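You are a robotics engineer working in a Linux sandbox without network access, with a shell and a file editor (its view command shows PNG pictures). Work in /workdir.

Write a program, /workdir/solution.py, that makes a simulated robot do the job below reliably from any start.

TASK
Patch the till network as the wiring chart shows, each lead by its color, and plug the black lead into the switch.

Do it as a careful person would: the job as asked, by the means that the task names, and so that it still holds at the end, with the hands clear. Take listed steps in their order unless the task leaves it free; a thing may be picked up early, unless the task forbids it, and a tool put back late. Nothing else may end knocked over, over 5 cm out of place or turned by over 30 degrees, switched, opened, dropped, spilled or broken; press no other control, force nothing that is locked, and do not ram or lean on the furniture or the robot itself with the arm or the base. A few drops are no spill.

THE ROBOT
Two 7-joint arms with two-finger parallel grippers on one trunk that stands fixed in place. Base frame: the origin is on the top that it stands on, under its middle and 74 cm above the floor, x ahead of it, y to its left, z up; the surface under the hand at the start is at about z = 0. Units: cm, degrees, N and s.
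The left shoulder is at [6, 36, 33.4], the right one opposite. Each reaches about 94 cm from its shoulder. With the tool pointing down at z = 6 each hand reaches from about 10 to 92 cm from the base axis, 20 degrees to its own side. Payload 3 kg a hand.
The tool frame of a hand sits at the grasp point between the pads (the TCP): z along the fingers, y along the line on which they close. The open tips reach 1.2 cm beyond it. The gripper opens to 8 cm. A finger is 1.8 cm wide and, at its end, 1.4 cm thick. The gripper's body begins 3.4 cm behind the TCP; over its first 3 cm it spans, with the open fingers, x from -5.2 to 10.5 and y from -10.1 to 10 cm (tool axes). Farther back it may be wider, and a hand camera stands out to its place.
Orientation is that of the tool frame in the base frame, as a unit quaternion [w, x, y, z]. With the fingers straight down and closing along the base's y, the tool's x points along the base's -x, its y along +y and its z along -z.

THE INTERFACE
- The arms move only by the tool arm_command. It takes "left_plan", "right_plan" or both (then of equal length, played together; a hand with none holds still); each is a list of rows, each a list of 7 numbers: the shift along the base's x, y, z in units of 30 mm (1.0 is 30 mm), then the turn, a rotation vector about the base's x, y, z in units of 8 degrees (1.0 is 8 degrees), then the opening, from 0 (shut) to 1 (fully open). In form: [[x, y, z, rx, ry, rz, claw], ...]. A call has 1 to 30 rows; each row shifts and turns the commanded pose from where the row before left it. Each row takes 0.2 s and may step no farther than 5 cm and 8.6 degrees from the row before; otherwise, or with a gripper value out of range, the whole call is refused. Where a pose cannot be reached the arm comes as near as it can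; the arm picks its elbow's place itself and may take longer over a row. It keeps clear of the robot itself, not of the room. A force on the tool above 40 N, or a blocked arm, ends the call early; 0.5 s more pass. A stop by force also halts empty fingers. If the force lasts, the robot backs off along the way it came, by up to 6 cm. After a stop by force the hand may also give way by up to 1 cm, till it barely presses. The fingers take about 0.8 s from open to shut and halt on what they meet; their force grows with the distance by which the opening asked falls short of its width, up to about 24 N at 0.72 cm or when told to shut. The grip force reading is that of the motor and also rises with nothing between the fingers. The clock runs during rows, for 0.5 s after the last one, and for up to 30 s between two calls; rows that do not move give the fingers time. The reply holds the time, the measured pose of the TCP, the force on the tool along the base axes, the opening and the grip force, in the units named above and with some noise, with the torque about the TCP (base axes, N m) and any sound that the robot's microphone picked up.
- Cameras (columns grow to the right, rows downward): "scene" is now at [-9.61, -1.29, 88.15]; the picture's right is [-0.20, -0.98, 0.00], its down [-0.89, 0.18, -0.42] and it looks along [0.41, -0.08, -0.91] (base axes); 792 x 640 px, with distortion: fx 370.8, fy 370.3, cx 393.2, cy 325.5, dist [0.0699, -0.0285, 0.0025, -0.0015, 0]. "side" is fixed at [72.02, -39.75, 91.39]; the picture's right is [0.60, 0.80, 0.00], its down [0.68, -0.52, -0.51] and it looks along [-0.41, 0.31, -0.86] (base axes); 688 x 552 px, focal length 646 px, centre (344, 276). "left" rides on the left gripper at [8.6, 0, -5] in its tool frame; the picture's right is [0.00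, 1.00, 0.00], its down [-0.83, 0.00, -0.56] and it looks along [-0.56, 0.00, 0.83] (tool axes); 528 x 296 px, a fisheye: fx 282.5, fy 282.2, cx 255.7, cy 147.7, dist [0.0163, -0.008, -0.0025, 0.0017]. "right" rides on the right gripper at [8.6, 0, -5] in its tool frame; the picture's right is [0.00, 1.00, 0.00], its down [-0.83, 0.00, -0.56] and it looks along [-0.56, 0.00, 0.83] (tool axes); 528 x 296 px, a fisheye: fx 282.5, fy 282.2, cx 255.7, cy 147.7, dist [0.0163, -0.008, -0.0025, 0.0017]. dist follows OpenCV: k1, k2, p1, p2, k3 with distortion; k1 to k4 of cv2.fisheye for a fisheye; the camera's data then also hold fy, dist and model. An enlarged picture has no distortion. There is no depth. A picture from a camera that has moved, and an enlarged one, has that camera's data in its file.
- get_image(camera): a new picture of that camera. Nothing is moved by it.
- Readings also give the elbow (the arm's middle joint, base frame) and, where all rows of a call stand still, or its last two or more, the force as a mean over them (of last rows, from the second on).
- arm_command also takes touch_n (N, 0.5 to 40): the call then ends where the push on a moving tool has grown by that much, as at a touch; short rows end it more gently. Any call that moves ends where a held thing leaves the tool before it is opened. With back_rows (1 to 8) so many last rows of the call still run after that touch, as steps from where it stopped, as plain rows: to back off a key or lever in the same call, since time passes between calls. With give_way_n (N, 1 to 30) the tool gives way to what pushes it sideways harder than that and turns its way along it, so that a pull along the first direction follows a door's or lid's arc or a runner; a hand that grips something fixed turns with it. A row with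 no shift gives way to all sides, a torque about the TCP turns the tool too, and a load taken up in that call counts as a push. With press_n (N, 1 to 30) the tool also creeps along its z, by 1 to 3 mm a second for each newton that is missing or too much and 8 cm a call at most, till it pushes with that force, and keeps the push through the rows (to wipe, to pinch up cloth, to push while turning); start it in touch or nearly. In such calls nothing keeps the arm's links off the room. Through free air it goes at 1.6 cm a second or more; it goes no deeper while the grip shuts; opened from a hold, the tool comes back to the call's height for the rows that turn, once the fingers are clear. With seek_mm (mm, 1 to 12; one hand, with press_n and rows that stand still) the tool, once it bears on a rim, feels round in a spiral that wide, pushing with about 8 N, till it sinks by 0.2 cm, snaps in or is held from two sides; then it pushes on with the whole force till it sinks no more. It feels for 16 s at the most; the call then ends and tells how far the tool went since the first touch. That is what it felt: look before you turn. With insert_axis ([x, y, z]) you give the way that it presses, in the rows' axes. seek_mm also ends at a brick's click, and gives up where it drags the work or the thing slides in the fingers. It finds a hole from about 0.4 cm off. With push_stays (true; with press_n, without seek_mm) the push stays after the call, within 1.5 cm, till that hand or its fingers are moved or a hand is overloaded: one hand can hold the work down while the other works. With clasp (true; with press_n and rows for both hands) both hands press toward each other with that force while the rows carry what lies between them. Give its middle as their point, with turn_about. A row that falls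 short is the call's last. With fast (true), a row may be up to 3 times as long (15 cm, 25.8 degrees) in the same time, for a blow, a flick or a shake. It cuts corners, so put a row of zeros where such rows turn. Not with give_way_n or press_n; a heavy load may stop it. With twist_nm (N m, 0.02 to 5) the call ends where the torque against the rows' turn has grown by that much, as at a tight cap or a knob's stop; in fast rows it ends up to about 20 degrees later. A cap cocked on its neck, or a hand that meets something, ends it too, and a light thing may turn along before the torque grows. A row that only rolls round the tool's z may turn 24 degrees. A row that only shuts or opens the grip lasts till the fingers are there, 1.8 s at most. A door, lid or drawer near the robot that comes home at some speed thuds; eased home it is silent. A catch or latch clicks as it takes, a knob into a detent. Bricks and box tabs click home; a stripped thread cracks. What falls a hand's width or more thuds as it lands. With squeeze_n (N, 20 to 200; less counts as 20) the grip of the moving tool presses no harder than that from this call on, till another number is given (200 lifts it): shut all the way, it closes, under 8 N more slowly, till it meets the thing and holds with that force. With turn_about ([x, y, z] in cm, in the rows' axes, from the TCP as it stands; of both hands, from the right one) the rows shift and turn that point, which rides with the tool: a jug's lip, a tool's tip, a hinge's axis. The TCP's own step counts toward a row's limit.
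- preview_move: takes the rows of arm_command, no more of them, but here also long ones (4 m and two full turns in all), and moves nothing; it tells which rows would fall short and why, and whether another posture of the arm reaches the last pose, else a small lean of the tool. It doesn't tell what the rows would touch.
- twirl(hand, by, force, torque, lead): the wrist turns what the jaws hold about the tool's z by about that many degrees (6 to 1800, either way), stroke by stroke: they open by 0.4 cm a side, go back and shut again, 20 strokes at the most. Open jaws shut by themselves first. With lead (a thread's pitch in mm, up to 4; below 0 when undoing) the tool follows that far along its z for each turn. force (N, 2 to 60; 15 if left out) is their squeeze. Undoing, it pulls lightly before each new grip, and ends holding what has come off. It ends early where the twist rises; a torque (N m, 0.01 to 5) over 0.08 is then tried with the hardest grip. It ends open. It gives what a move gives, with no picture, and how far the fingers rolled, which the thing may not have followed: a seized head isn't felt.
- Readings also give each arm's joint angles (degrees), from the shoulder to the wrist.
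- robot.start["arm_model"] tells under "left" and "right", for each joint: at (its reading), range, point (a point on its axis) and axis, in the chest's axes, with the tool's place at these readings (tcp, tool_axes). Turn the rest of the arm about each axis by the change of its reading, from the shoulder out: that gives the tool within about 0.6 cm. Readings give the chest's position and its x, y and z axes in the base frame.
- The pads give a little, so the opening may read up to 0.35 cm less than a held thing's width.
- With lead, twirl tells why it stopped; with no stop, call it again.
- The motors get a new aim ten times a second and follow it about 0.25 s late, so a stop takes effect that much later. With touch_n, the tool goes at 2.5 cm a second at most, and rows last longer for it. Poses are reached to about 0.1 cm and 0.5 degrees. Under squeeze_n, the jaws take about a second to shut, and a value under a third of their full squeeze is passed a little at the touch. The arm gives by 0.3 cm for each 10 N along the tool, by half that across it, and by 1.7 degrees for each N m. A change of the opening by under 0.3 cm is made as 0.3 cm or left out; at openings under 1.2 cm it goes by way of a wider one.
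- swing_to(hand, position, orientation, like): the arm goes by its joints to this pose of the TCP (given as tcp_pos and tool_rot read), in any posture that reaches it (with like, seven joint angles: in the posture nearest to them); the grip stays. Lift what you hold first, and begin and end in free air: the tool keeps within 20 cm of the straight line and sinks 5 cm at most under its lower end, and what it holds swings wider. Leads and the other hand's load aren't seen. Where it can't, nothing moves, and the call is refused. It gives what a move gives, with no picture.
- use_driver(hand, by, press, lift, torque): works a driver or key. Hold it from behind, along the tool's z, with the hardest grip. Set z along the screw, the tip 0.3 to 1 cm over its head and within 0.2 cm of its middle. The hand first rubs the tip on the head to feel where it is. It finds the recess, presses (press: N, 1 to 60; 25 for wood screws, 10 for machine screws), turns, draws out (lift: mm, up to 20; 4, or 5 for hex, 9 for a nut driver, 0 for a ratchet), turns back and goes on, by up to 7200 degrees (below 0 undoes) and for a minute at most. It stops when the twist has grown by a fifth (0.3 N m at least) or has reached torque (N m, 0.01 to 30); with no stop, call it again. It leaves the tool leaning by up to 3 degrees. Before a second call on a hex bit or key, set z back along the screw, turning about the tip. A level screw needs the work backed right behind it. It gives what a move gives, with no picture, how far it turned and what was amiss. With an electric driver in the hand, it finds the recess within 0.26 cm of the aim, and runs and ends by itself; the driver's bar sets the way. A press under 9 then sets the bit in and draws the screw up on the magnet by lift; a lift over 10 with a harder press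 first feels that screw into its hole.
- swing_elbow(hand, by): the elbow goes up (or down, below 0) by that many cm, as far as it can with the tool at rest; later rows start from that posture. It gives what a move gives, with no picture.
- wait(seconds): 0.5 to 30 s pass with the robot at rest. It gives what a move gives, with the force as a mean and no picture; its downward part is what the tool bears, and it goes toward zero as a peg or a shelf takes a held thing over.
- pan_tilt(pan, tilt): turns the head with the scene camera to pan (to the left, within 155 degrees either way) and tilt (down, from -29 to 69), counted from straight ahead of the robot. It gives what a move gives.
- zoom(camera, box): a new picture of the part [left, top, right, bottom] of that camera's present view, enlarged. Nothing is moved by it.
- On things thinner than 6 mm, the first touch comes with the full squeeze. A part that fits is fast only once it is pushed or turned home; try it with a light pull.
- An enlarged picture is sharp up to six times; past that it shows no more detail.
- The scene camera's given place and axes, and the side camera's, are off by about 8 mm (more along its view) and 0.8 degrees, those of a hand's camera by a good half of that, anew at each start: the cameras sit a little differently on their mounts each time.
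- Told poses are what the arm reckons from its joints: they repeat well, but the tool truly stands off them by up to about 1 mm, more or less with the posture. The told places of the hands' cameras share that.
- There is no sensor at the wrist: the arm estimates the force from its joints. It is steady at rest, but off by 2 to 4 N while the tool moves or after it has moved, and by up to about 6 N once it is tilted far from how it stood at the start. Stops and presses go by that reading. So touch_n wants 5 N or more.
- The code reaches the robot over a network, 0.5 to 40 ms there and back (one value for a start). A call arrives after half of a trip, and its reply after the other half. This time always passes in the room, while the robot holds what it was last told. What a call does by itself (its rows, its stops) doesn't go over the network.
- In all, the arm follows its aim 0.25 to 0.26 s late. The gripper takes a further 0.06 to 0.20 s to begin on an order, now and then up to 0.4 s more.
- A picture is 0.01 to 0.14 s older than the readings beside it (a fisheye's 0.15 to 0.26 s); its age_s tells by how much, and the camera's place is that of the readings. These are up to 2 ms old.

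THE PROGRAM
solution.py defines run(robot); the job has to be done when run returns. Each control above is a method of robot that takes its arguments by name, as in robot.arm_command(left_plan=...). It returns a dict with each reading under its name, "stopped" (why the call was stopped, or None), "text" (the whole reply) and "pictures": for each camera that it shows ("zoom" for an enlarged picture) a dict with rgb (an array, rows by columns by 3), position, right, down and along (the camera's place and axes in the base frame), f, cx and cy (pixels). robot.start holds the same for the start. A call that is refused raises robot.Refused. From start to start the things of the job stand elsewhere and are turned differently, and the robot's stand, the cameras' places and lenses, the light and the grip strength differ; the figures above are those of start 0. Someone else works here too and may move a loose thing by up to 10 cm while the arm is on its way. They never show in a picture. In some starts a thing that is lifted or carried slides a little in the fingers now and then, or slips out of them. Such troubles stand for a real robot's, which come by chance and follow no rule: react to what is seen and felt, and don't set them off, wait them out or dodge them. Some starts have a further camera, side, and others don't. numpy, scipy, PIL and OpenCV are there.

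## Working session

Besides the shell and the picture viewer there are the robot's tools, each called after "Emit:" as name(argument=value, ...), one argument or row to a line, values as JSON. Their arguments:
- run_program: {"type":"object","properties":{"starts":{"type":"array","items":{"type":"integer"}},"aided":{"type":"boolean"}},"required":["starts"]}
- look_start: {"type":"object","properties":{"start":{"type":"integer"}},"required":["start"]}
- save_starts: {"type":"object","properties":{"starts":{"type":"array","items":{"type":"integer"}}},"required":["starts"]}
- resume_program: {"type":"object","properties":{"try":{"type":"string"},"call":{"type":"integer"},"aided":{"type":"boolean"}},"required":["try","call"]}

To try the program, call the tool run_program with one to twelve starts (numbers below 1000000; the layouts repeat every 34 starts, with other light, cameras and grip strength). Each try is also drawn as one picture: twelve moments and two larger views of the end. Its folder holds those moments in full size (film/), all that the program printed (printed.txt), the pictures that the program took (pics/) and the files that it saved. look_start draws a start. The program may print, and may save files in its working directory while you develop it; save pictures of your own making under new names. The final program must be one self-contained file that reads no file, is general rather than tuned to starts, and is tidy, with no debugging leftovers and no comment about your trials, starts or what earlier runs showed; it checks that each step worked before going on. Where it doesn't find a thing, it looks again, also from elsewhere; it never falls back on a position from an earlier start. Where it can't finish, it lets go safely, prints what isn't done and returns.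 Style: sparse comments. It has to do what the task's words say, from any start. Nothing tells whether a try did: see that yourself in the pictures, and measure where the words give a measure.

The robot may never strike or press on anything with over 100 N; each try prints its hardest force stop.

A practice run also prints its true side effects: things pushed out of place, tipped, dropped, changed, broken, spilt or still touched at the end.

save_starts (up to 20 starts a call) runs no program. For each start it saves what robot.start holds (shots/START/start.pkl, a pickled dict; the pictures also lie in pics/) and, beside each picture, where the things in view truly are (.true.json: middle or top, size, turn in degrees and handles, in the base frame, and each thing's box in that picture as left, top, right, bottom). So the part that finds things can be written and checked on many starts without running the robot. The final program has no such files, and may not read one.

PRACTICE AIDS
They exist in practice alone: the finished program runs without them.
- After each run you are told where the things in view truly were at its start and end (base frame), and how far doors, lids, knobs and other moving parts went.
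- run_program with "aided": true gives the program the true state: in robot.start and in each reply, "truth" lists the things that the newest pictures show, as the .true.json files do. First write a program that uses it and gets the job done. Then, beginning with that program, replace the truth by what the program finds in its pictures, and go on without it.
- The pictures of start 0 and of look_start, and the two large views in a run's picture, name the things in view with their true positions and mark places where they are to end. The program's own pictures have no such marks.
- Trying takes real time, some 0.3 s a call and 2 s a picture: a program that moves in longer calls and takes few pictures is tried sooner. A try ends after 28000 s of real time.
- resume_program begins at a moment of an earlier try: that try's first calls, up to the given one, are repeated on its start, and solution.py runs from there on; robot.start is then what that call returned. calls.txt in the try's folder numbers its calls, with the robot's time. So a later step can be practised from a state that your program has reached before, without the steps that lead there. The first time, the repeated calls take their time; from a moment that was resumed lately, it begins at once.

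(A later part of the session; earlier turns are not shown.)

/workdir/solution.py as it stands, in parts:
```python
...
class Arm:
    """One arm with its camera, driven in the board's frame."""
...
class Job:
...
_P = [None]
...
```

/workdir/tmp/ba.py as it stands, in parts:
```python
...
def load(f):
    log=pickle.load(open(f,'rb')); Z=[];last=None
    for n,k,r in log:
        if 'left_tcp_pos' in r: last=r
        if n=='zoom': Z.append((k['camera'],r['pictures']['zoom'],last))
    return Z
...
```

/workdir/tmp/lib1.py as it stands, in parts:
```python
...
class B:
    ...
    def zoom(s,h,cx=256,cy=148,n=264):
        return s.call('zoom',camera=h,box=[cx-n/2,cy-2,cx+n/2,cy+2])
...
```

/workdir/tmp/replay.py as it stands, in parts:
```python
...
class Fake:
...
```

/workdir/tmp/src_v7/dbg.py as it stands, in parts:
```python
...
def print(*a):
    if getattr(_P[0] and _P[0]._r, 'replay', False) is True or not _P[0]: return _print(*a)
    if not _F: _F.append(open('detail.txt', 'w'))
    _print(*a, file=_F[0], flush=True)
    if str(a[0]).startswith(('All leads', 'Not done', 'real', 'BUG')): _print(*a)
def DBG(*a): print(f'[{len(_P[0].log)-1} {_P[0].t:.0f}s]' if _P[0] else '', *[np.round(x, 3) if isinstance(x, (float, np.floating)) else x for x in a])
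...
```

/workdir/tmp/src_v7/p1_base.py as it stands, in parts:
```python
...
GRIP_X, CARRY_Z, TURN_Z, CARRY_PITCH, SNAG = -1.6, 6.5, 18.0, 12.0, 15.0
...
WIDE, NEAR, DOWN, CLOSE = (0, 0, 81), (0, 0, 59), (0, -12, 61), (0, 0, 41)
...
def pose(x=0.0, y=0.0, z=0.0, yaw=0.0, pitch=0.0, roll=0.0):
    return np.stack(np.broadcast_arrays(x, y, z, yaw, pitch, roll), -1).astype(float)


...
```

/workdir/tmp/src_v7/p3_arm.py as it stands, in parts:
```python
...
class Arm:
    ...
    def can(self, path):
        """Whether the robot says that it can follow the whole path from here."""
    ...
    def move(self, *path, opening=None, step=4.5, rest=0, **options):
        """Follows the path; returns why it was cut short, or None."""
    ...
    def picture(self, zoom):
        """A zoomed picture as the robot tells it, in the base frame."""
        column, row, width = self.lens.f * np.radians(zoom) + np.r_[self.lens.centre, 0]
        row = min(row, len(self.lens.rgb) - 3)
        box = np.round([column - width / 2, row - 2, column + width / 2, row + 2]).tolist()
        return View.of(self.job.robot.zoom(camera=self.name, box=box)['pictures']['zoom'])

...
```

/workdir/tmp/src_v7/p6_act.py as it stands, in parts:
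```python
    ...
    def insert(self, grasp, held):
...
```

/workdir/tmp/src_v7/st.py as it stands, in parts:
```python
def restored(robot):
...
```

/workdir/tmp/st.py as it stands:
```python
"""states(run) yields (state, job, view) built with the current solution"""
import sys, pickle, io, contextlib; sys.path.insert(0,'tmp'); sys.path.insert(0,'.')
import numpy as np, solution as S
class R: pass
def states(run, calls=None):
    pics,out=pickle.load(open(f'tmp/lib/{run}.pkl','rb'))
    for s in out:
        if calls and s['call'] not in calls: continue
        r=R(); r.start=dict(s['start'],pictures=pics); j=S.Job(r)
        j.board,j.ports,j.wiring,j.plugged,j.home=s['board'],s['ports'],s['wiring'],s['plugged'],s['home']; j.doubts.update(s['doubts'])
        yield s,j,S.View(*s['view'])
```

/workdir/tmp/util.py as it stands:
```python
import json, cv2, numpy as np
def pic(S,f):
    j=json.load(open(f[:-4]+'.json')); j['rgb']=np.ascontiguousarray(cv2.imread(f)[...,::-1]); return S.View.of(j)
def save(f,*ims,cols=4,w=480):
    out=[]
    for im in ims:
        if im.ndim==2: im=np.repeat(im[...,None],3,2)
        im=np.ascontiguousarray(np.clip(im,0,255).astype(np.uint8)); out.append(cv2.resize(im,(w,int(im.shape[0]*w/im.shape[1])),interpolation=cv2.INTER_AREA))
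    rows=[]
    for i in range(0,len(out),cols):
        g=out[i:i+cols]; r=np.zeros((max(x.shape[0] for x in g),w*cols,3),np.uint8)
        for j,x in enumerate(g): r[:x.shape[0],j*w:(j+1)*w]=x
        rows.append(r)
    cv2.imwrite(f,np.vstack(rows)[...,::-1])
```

View /workdir/tmp/a.png

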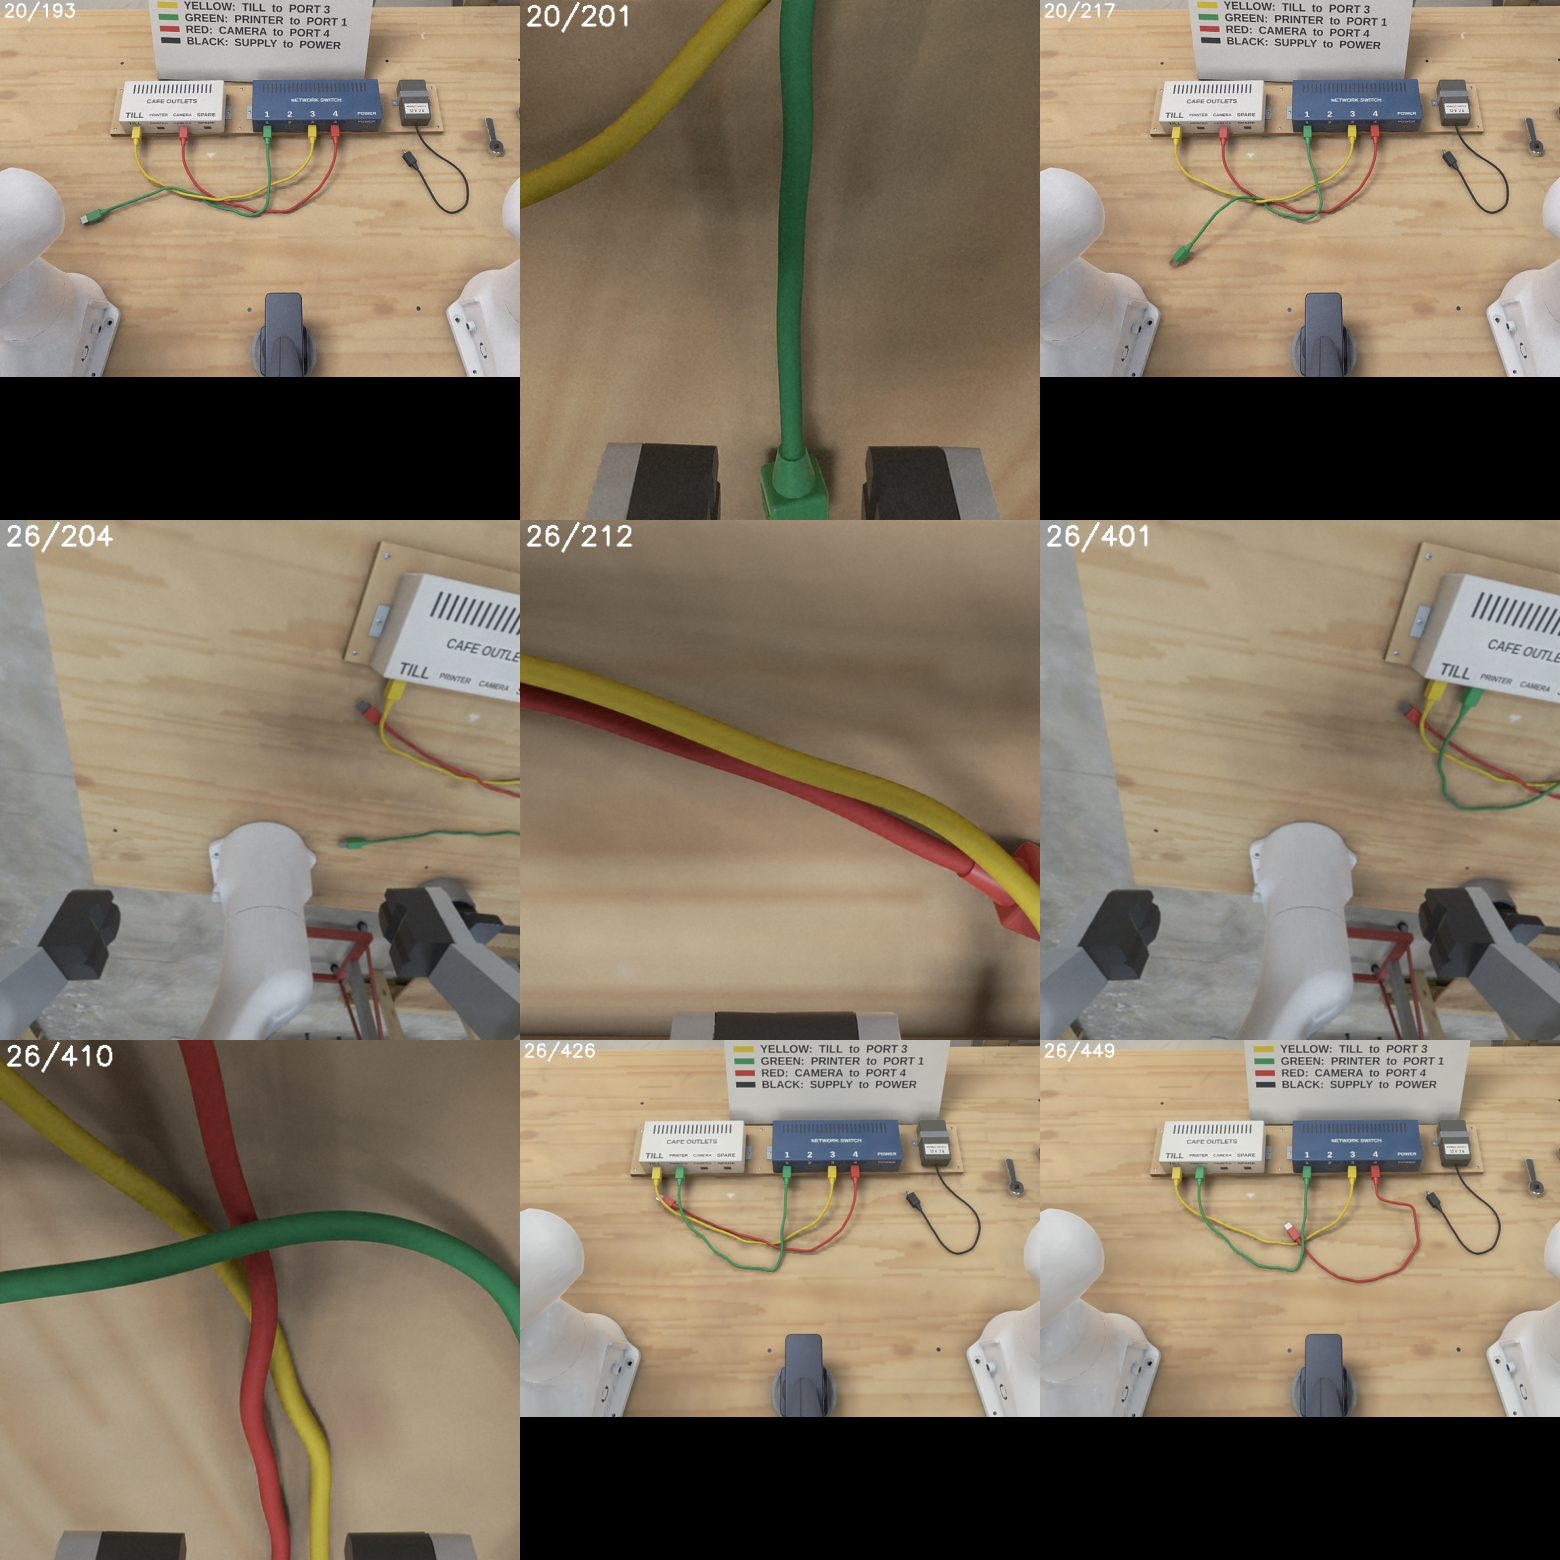

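```bash
cd /workdir && cat src/x5.py; cat src/st.py | cut -c1-400; cat tmp/state.py; sed -n '205,216p;400,412p' runs/029_start20/calls.txt | cut -c1-160
```

```text
def run(robot):
    job = Job(robot)
    job.prepare()
    ends = job.survey(job.scene_zoom(block([-34, 8], [20, -66], [0])), PATCH_COLOURS, [])
    count = 0
    for plug, port in ends:
        if plug.hidden or len(plug.cable) < 20: continue
        others = without(job.marks, plug)
        n = 5
        yaw = bearing(plug.cable[n - 2] - plug.cable[n + 2])
        hand = pose(*plug.cable[n], 1.45, yaw)
        if covered(others, hand[None], 3.5, 4)[0] > 2 or not job.clear(backed(hand, 0)[None], 0.0)[0]: continue
        arm = min(job.arms, key=lambda a: a.effort(hand))
        if arm.effort(hand) > 0.97: continue
        travel, tip = [(0.9, 0.25), (1.3, 0.25), (1.3, 0.05), (0.9, 0.38)][count % 4]
        count += 1
        try:
            arm.travel(backed(hand, 6), 0.0)
            for k in range(4):
                view = arm.look(CLOSE)
                bench = Bench(view.above_fingers(), (hand[0] - 11, hand[0] + 11), (hand[1] - 11, hand[1] + 11), 0.1, set())
                seen = min(bench.plugs[plug.colour], key=lambda p: norm(p.pose[:2] - plug.pose[:2]))
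                place, match = fit_plug(view, plug.colour, seen.pose, [1, 1, 0.08, 15, 3, 4])
                DBG('ROLL', plug.colour, travel, tip, k, place, round(match, 2), 'side', on_its_side(view, place))
                if k == 3: break
                cable = bench.centred(plug.colour, plug.cable)
                plug = Plug(plug.colour, place, cable)
                left = heading(hand[3] + 90)
                start = pose(*(cable[n] + left * (0.7 - travel / 4)), tip + 1.2, hand[3])
                arm.go(start + pose(z=1.5), rest=2)
                aim = start + np.r_[(arm.aim - arm.at)[:3], 0, 0, 0]
                arm.move(aim, step=0.5, rest=2)
                DBG('   pressed', arm.force, arm.at - start)
                arm.move(aim + pose(*(left * travel)), step=0.15, rest=2)
                DBG('   rolled', arm.force, arm.at - start)
                arm.move(arm.aim + pose(z=1), step=0.5)
                arm.go(backed(hand, 6), rest=2)
        except (Trouble, ValueError) as t:
            print(t)
        arm.park()


def restored(robot):
    D = {378.8: {'chest': [-0.0, 0.02, 33.4], 'board': [39.50774, 27.07092, -0.00224, -0.00689, 0.0, 0.0], 'ports': [[0.0, 0.0, 3.4], [0.0, -4.4, 3.4], [0.0, -8.8, 3.4], [0.0, -13.2, 3.4], [8e-05, -24.39567, 3.40246], [8e-05, -28.59567, 3.40246], [8e-05, -32.79567, 3.40246], [8e-05, -36.99567, 3.40246], [8e-05, -42.79567, 3.40246]], 'fix': [[0.99999, 0.00425, 3e-05, -39.77819], [-0.00425, 0.99997,
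    d = D[min(D, key=lambda t: abs(t - robot.start['time_s']))]
    robot.start.setdefault('chest position', d['chest'])
    robot.start['pictures'] = {n: robot.get_image(camera=n)['pictures'][n] for n in ('left', 'right')}
    job = Job(robot)
    job.board, job.ports, job.scene_fix = np.array(d['board']), np.array(d['ports']), np.array(d['fix'])
    job.arms[0].mount, job.arms[1].mount = map(np.array, d['mounts'])
    job.wiring, job.plugged, job.home = d['wiring'], set(d['plugged']), set(d['home'])
    job.doubts.update(d['doubts'])
    job.scene = View.of(robot.get_image(camera='scene')['pictures']['scene'])
    return job


def run(robot):
    job = restored(robot)
    job.work()
    job.park()
    print('All leads' if len(job.home) == 7 else 'Not done', job.home)
"""state.py RUN/CALL ... : writes src/st.py with the job's states at those calls, for resume_program"""
import sys, importlib.util, io, contextlib; sys.path.insert(0,'tmp')
from replay import *
L=lambda a:np.round(a,5).tolist(); D={}
for a in sys.argv[1:]:
    run,call=a.split('/'); call=int(call)
    sp=importlib.util.spec_from_file_location('S',f'runs/{run}/solution.py'); S=importlib.util.module_from_spec(sp); sys.modules['S']=S; sp.loader.exec_module(S)
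    J=[]; I=S.Job.__init__
    def init(s,r): J.append(s); I(s,r)
    S.Job.__init__=init
    r=Fake('runs/'+run,call)
    try:
        with contextlib.redirect_stdout(io.StringIO()): S.run(r)
    except End: pass
    j=J[0]; t=r.log[call][2]['time_s']
    D[t]=dict(chest=L(r.start['chest position']),board=L(j.board),ports=L(j.ports),fix=L(j.scene_fix),mounts=[L(a.mount) for a in j.arms],wiring=j.wiring,plugged=[int(x) for x in j.plugged],home=[int(x) for x in j.home],doubts=dict(j.doubts))
    print(a,r.log[call][0],t,j.plugged,j.home,[l for l in open(f'runs/{run}/calls.txt') if l.split() and l.split()[0].rstrip(':.')==str(call)][:1])
open('src/st.py','w').write(f'''

def restored(robot):
    D = {D}
    d = D[min(D, key=lambda t: abs(t - robot.start['time_s']))]
    robot.start.setdefault('chest position', d['chest'])
    robot.start['pictures'] = {{n: robot.get_image(camera=n)['pictures'][n] for n in ('left', 'right')}}
    job = Job(robot)
    job.board, job.ports, job.scene_fix = np.array(d['board']), np.array(d['ports']), np.array(d['fix'])
    job.arms[0].mount, job.arms[1].mount = map(np.array, d['mounts'])
    job.wiring, job.plugged, job.home = d['wiring'], set(d['plugged']), set(d['home'])
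    job.doubts.update(d['doubts'])
    job.scene = View.of(robot.get_image(camera='scene')['pictures']['scene'])
    return job


def run(robot):
    job = restored(robot)
    job.work()
    job.park()
    print('All leads' if len(job.home) == 7 else 'Not done', job.home)
''')
205 311.6 s arm_command
206 313.7 s arm_command
207 314.6 s preview_move
208 323.1 s arm_command
209 325.8 s arm_command
210 327.1 s arm_command
211 328.1 s arm_command
212 329.0 s arm_command
213 332.9 s arm_command
214 334.9 s arm_command
215 337.7 s swing_to
216 339.9 s swing_to
400 633.3 s arm_command
401 635.1 s arm_command
402 636.2 s arm_command
403 636.2 s preview_move
404 638.3 s arm_command
405 639.2 s arm_command
406 640.2 s arm_command
407 641.1 s arm_command
408 645.1 s arm_command
409 647.6 s arm_command
410 650.0 s arm_command
411 651.8 s arm_command
412 653.1 s arm_command
```

```bash
cd /workdir && python3 tmp/state.py 029_start20/213 029_start20/408 && sed -i '/^def run(robot):/,$d' src/st.py && cat > src/x6.py <<'E'

def run(robot):
    job = restored(robot)
    arm = min(job.arms, key=lambda a: a.goal[2])
    def shots():
        arm.move(rest=2)
        arm.picture(WIDE)
        robot.zoom(camera='scene', box=[230, 150, 560, 420])
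        if 'side' in cams: robot.get_image(camera='side')
        DBG('shot', arm.at, arm.force)
    cams = []
    try:
        robot.get_image(camera='side'); cams.append('side')
    except robot.Refused: pass
    shots()
    here = arm.aim
    for roll in (35, -35):
        DBG('can', arm.can([here + pose(roll=roll)]))
        DBG(arm.move(here + pose(roll=roll), touch_n=SNAG))
        shots()
    DBG(arm.move(here, touch_n=SNAG))
    shots()
    DBG(arm.move(here + pose(z=20), touch_n=12))
    shots()
E
./mk.sh st.py x6.py
```

```text
029_start20/213 arm_command 332.9 {0, 2, 4, 6, 7} {0, 2, 4, 6, 7} ['213 332.9 s arm_command\n']
029_start20/408 arm_command 645.1 {0, 2, 4, 6, 7} {0, 2, 4, 6, 7} ['408 645.1 s arm_command\n']
```

Emit:
resume_program(
  try="029_start20",
  call=213,
)

```text
start 20: the program ran to its end; ended at 352 s after 30 calls; force stops 0; side effects: none; picture: runs/030_start20/film.png
truly, at the start (base frame, cm): yellow patch lead middle [23.2, -2.0, 0.3]; yellow plug middle [28.9, 21.0, 0.7], turned -6.0 degrees; yellow plug middle [16.4, -24.8, 0.7], turned 166.0 degrees; green patch lead middle [22.5, 8.4, 0.5]; green plug middle [21.6, 32.1, 0.7], turned -8.0 degrees; green plug middle [28.0, -14.7, 0.7], turned -163.0 degrees; red patch lead middle [33.4, 16.3, 0.3]; red plug middle [35.5, 40.1, 0.7], turned -5.0 degrees; red plug middle [31.2, -7.5, 0.7], turned 175.0 degrees; black power lead middle [30.6, -29.4, 0.6]; black plug middle [34.3, -23.6, 0.7], turned -62.0 degrees; wiring chart middle [61.3, 3.9, 13.3], turned -93.0 degrees; faucet lever middle [38.6, -40.2, 0.8], turned 0.0 degrees; chrome spout nut middle [43.6, -48.0, 0.6], turned -90.0 degrees; red valve cartridge middle [35.8, -48.0, 2.7],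 turned -70.0 degrees; chrome valve cover middle [43.6, -55.5, 1.6], turned -90.0 degrees
truly, at the end (base frame, cm): yellow patch lead middle [29.2, 10.7, 2.0]; yellow plug middle [38.9, 27.1, 3.4], turned -88.0 degrees; yellow plug middle [38.9, -5.7, 3.4], turned -92.0 degrees; green patch lead middle [25.4, 9.5, 2.8]; green plug middle [17.3, 25.8, 1.3], turned 63.0 degrees; green plug middle [38.9, 2.7, 3.4], turned -88.0 degrees; red patch lead middle [28.2, 3.8, 1.5]; red plug middle [38.9, 18.3, 3.4], turned -89.0 degrees; red plug middle [38.9, -9.9, 3.4], turned -90.0 degrees; black power lead middle [30.6, -29.4, 0.6]; black plug middle [34.3, -23.6, 0.7], turned -62.0 degrees
truly, parts that move: line laser power switch turns from 0 (shut) to 50 (open) degrees: -0 at the start, -0 to -0 on the way, -0 at the end
real 56 cpu 0 calls 31
```

Emit:
resume_program(
  try="029_start20",
  call=408,
)

```text
start 20: the program ran to its end; ended at 665 s after 30 calls; force stops 0; side effects: none; picture: runs/031_start20/film.png
truly, at the start (base frame, cm): yellow patch lead middle [23.2, -2.0, 0.3]; yellow plug middle [28.9, 21.0, 0.7], turned -6.0 degrees; yellow plug middle [16.4, -24.8, 0.7], turned 166.0 degrees; green patch lead middle [22.5, 8.4, 0.5]; green plug middle [21.6, 32.1, 0.7], turned -8.0 degrees; green plug middle [28.0, -14.7, 0.7], turned -163.0 degrees; red patch lead middle [33.4, 16.3, 0.3]; red plug middle [35.5, 40.1, 0.7], turned -5.0 degrees; red plug middle [31.2, -7.5, 0.7], turned 175.0 degrees; black power lead middle [30.6, -29.4, 0.6]; black plug middle [34.3, -23.6, 0.7], turned -62.0 degrees; wiring chart middle [61.3, 3.9, 13.3], turned -93.0 degrees; faucet lever middle [38.6, -40.2, 0.8],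 turned 0.0 degrees; chrome spout nut middle [43.6, -48.0, 0.6], turned -90.0 degrees; red valve cartridge middle [35.8, -48.0, 2.7], turned -70.0 degrees; chrome valve cover middle [43.6, -55.5, 1.6], turned -90.0 degrees
truly, at the end (base frame, cm): yellow patch lead middle [29.3, 10.6, 2.1]; yellow plug middle [38.9, 27.1, 3.4], turned -88.0 degrees; yellow plug middle [38.9, -5.7, 3.4], turned -92.0 degrees; green patch lead middle [27.2, 11.2, 4.0]; green plug middle [22.5, 27.4, 0.9], turned 54.0 degrees; green plug middle [38.9, 2.7, 3.4], turned -89.0 degrees; red patch lead middle [28.2, 3.9, 1.6]; red plug middle [38.9, 18.3, 3.4], turned -89.0 degrees; red plug middle [38.9, -9.9, 3.4], turned -90.0 degrees; black power lead middle [30.6, -29.4, 0.6]; black plug middle [34.3, -23.6, 0.7], turned -62.0 degrees; wiring chart middle [61.3, 3.9, 13.3], turned -93.0 degrees; chrome valve cover middle [43.6, -55.5, 1.6], turned -90.0 degrees; bonnet nut middle [35.8, -55.5, 0.8], turned -90.0 degrees; swing spout middle [24.5, -77.8, 3.5], turned 0.0 degrees; rubber valve seat middle [28.0, -55.5, 0.8], turned -90.0 degrees
truly, parts that move: line laser power switch turns from 0 (shut) to 50 (open) degrees: -0 at the start, -0 to -0 on the way, -0 at the end
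real 41 cpu 0 calls 31
```

```bash
cd /workdir; cat runs/030_start20/detail.txt runs/031_start20/detail.txt; python3 - <<'E'
import sys,pickle; sys.path.insert(0,'tmp')
from util import *
ims=[]
for run in ('030_start20','031_start20'):
    L=pickle.load(open(f'runs/{run}/log.pkl','rb'))
    for cam in ('hand','scene'):
        z=[list(r['pictures'].values())[0]['rgb'] for n,k,r in L if n=='zoom' and (k['camera']=='scene')==(cam=='scene')]
        print(len(z)); ims+=z[:5]
save('tmp/a.png',*ims,cols=5,w=312)
E
```

```text
[8 334s] shot [-20.12 -19.27  10.86  79.55   0.01  -0.16] [-1.1 -1.1 -2.1]
[9 334s] can True
[10 336s] None
[14 336s] shot [-20.09 -19.23  10.87  79.63   0.02  34.97] [-2.6 -1.  -0.4]
[15 336s] can True
[16 339s] None
[20 340s] shot [-20.08 -19.17  10.81  79.24   0.12 -35.13] [ 1.2  0.7 -2.4]
[21 341s] None
[25 342s] shot [-20.14 -19.21  10.84  79.22  -0.09   0.07] [ 0.6 -0.8 -1.2]
   # 26 None ['heard: thud']
[26 351s] None
[30 352s] shot [-20.1  -19.28  30.86  79.22  -0.09   0.07] [ 0.1 -0.8 -0.1]
real 56 cpu 0 calls 31
[8 646s] shot [ -6.43 -26.35  12.15  27.75   0.03   0.11] [ 1.3  2.3 -6.7]
[9 646s] can True
[10 648s] None
[14 648s] shot [ -6.46 -26.37  12.16  27.65  -0.1   34.77] [ 2.5  1.6 -7. ]
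[15 648s] can True
[16 652s] None
[20 653s] shot [ -6.45 -26.35  12.26  27.64  -0.01 -35.23] [ 1.3  2.9 -0.4]
[21 655s] None
[25 656s] shot [ -6.43 -26.42  12.25  27.86   0.25   0.06] [ 1.6  2.3 -1.9]
[26 664s] None
[30 665s] shot [ -6.45 -26.37  32.2   27.86   0.25   0.06] [ 1.   1.5 -3.7]
real 41 cpu 0 calls 31
5
5
5
5
```

View /workdir/tmp/a.png

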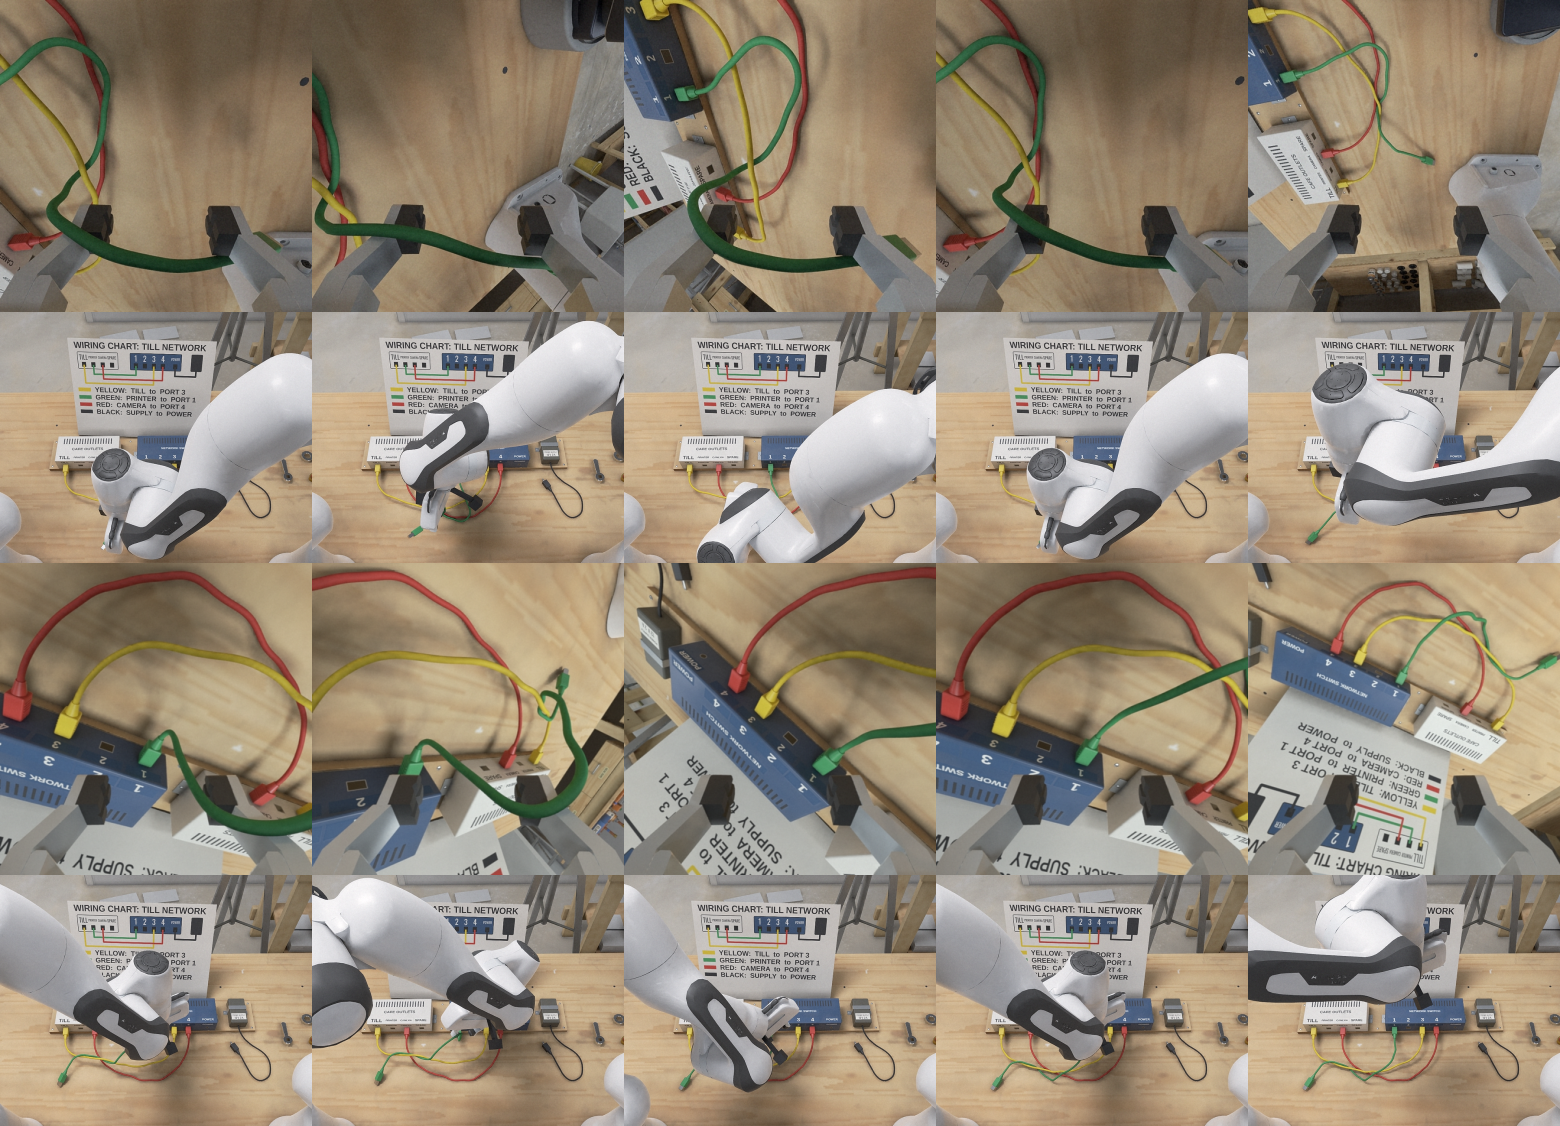

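```bash
cd /workdir && cat tmp/replay.py; cat > tmp/cab_lib.py <<'E'
"""cab_lib.py RUN... : stores the hand views of cable grasps in tmp/lib/cab_RUN.pkl"""
import sys, importlib.util, io, contextlib, pickle; sys.path.insert(0,'tmp')
from replay import *
for run in sys.argv[1:]:
    sp=importlib.util.spec_from_file_location('S',f'runs/{run}/solution.py'); S=importlib.util.module_from_spec(sp); sys.modules['S']=S; sp.loader.exec_module(S)
    out=[]; LA=S.Job.look_again; LK=S.Arm.look; last=[None]
    def look(s,z): last[0]=LK(s,z); return last[0]
    def la(s,g,zoom):
        try: return LA(s,g,zoom)
        finally:
            if g.kind!='plug':
                v=last[0]; out.append(dict(call=len(S._P[0].log)-1,kind=g.kind,zoom=zoom,rgb=v.rgb,f=v.f,centre=v.centre,T=v.T,colour=g.plug.colour,cable=g.plug.cable,hand=g.hand,pose=g.plug.pose,hidden=g.plug.hidden))
    S.Job.look_again=la; S.Arm.look=look
    r=Fake('runs/'+run,10**6)
    try:
        with contextlib.redirect_stdout(io.StringIO()): S.run(r)
    except Exception as e: print(run,repr(e)[:100])
    pickle.dump(out,open(f'tmp/lib/cab_{run}.pkl','wb')); print(run,len(out))
E
(python3 tmp/cab_lib.py 029_start20 029_start21 029_start22 029_start23 029_start25 029_start7 024_start12 & python3 tmp/cab_lib.py 029_start26 029_start30 029_start31 029_start32 024_start13 024_start4; wait) 2>&1 | tail -20
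```

```text
import pickle, sys, runpy, numpy as np
class Refused(Exception): pass
class End(BaseException): pass
class Fake:
    replay=True; Refused=Refused
    def __init__(s,run,upto=None):
        s.log=pickle.load(open(f'{run}/log.pkl','rb')); s.start=s.log[0][2]; s.i=0; s.upto=upto or len(s.log)-1
    def __getattr__(s,n):
        def f(**k):
            s.i+=1
            if s.i>s.upto: raise End()
            m,kk,r=s.log[s.i]
            if m!=n: print('DIVERGED at',s.i,m,n); raise End()
            if isinstance(r,str): raise Refused(r)
            return r
        return f
029_start20 23
029_start21 6
029_start22 4
029_start23 4
029_start25 4
029_start7 4
024_start12 6
029_start26 16
029_start30 4
029_start31 4
029_start32 2
024_start13 34
024_start4 42
```

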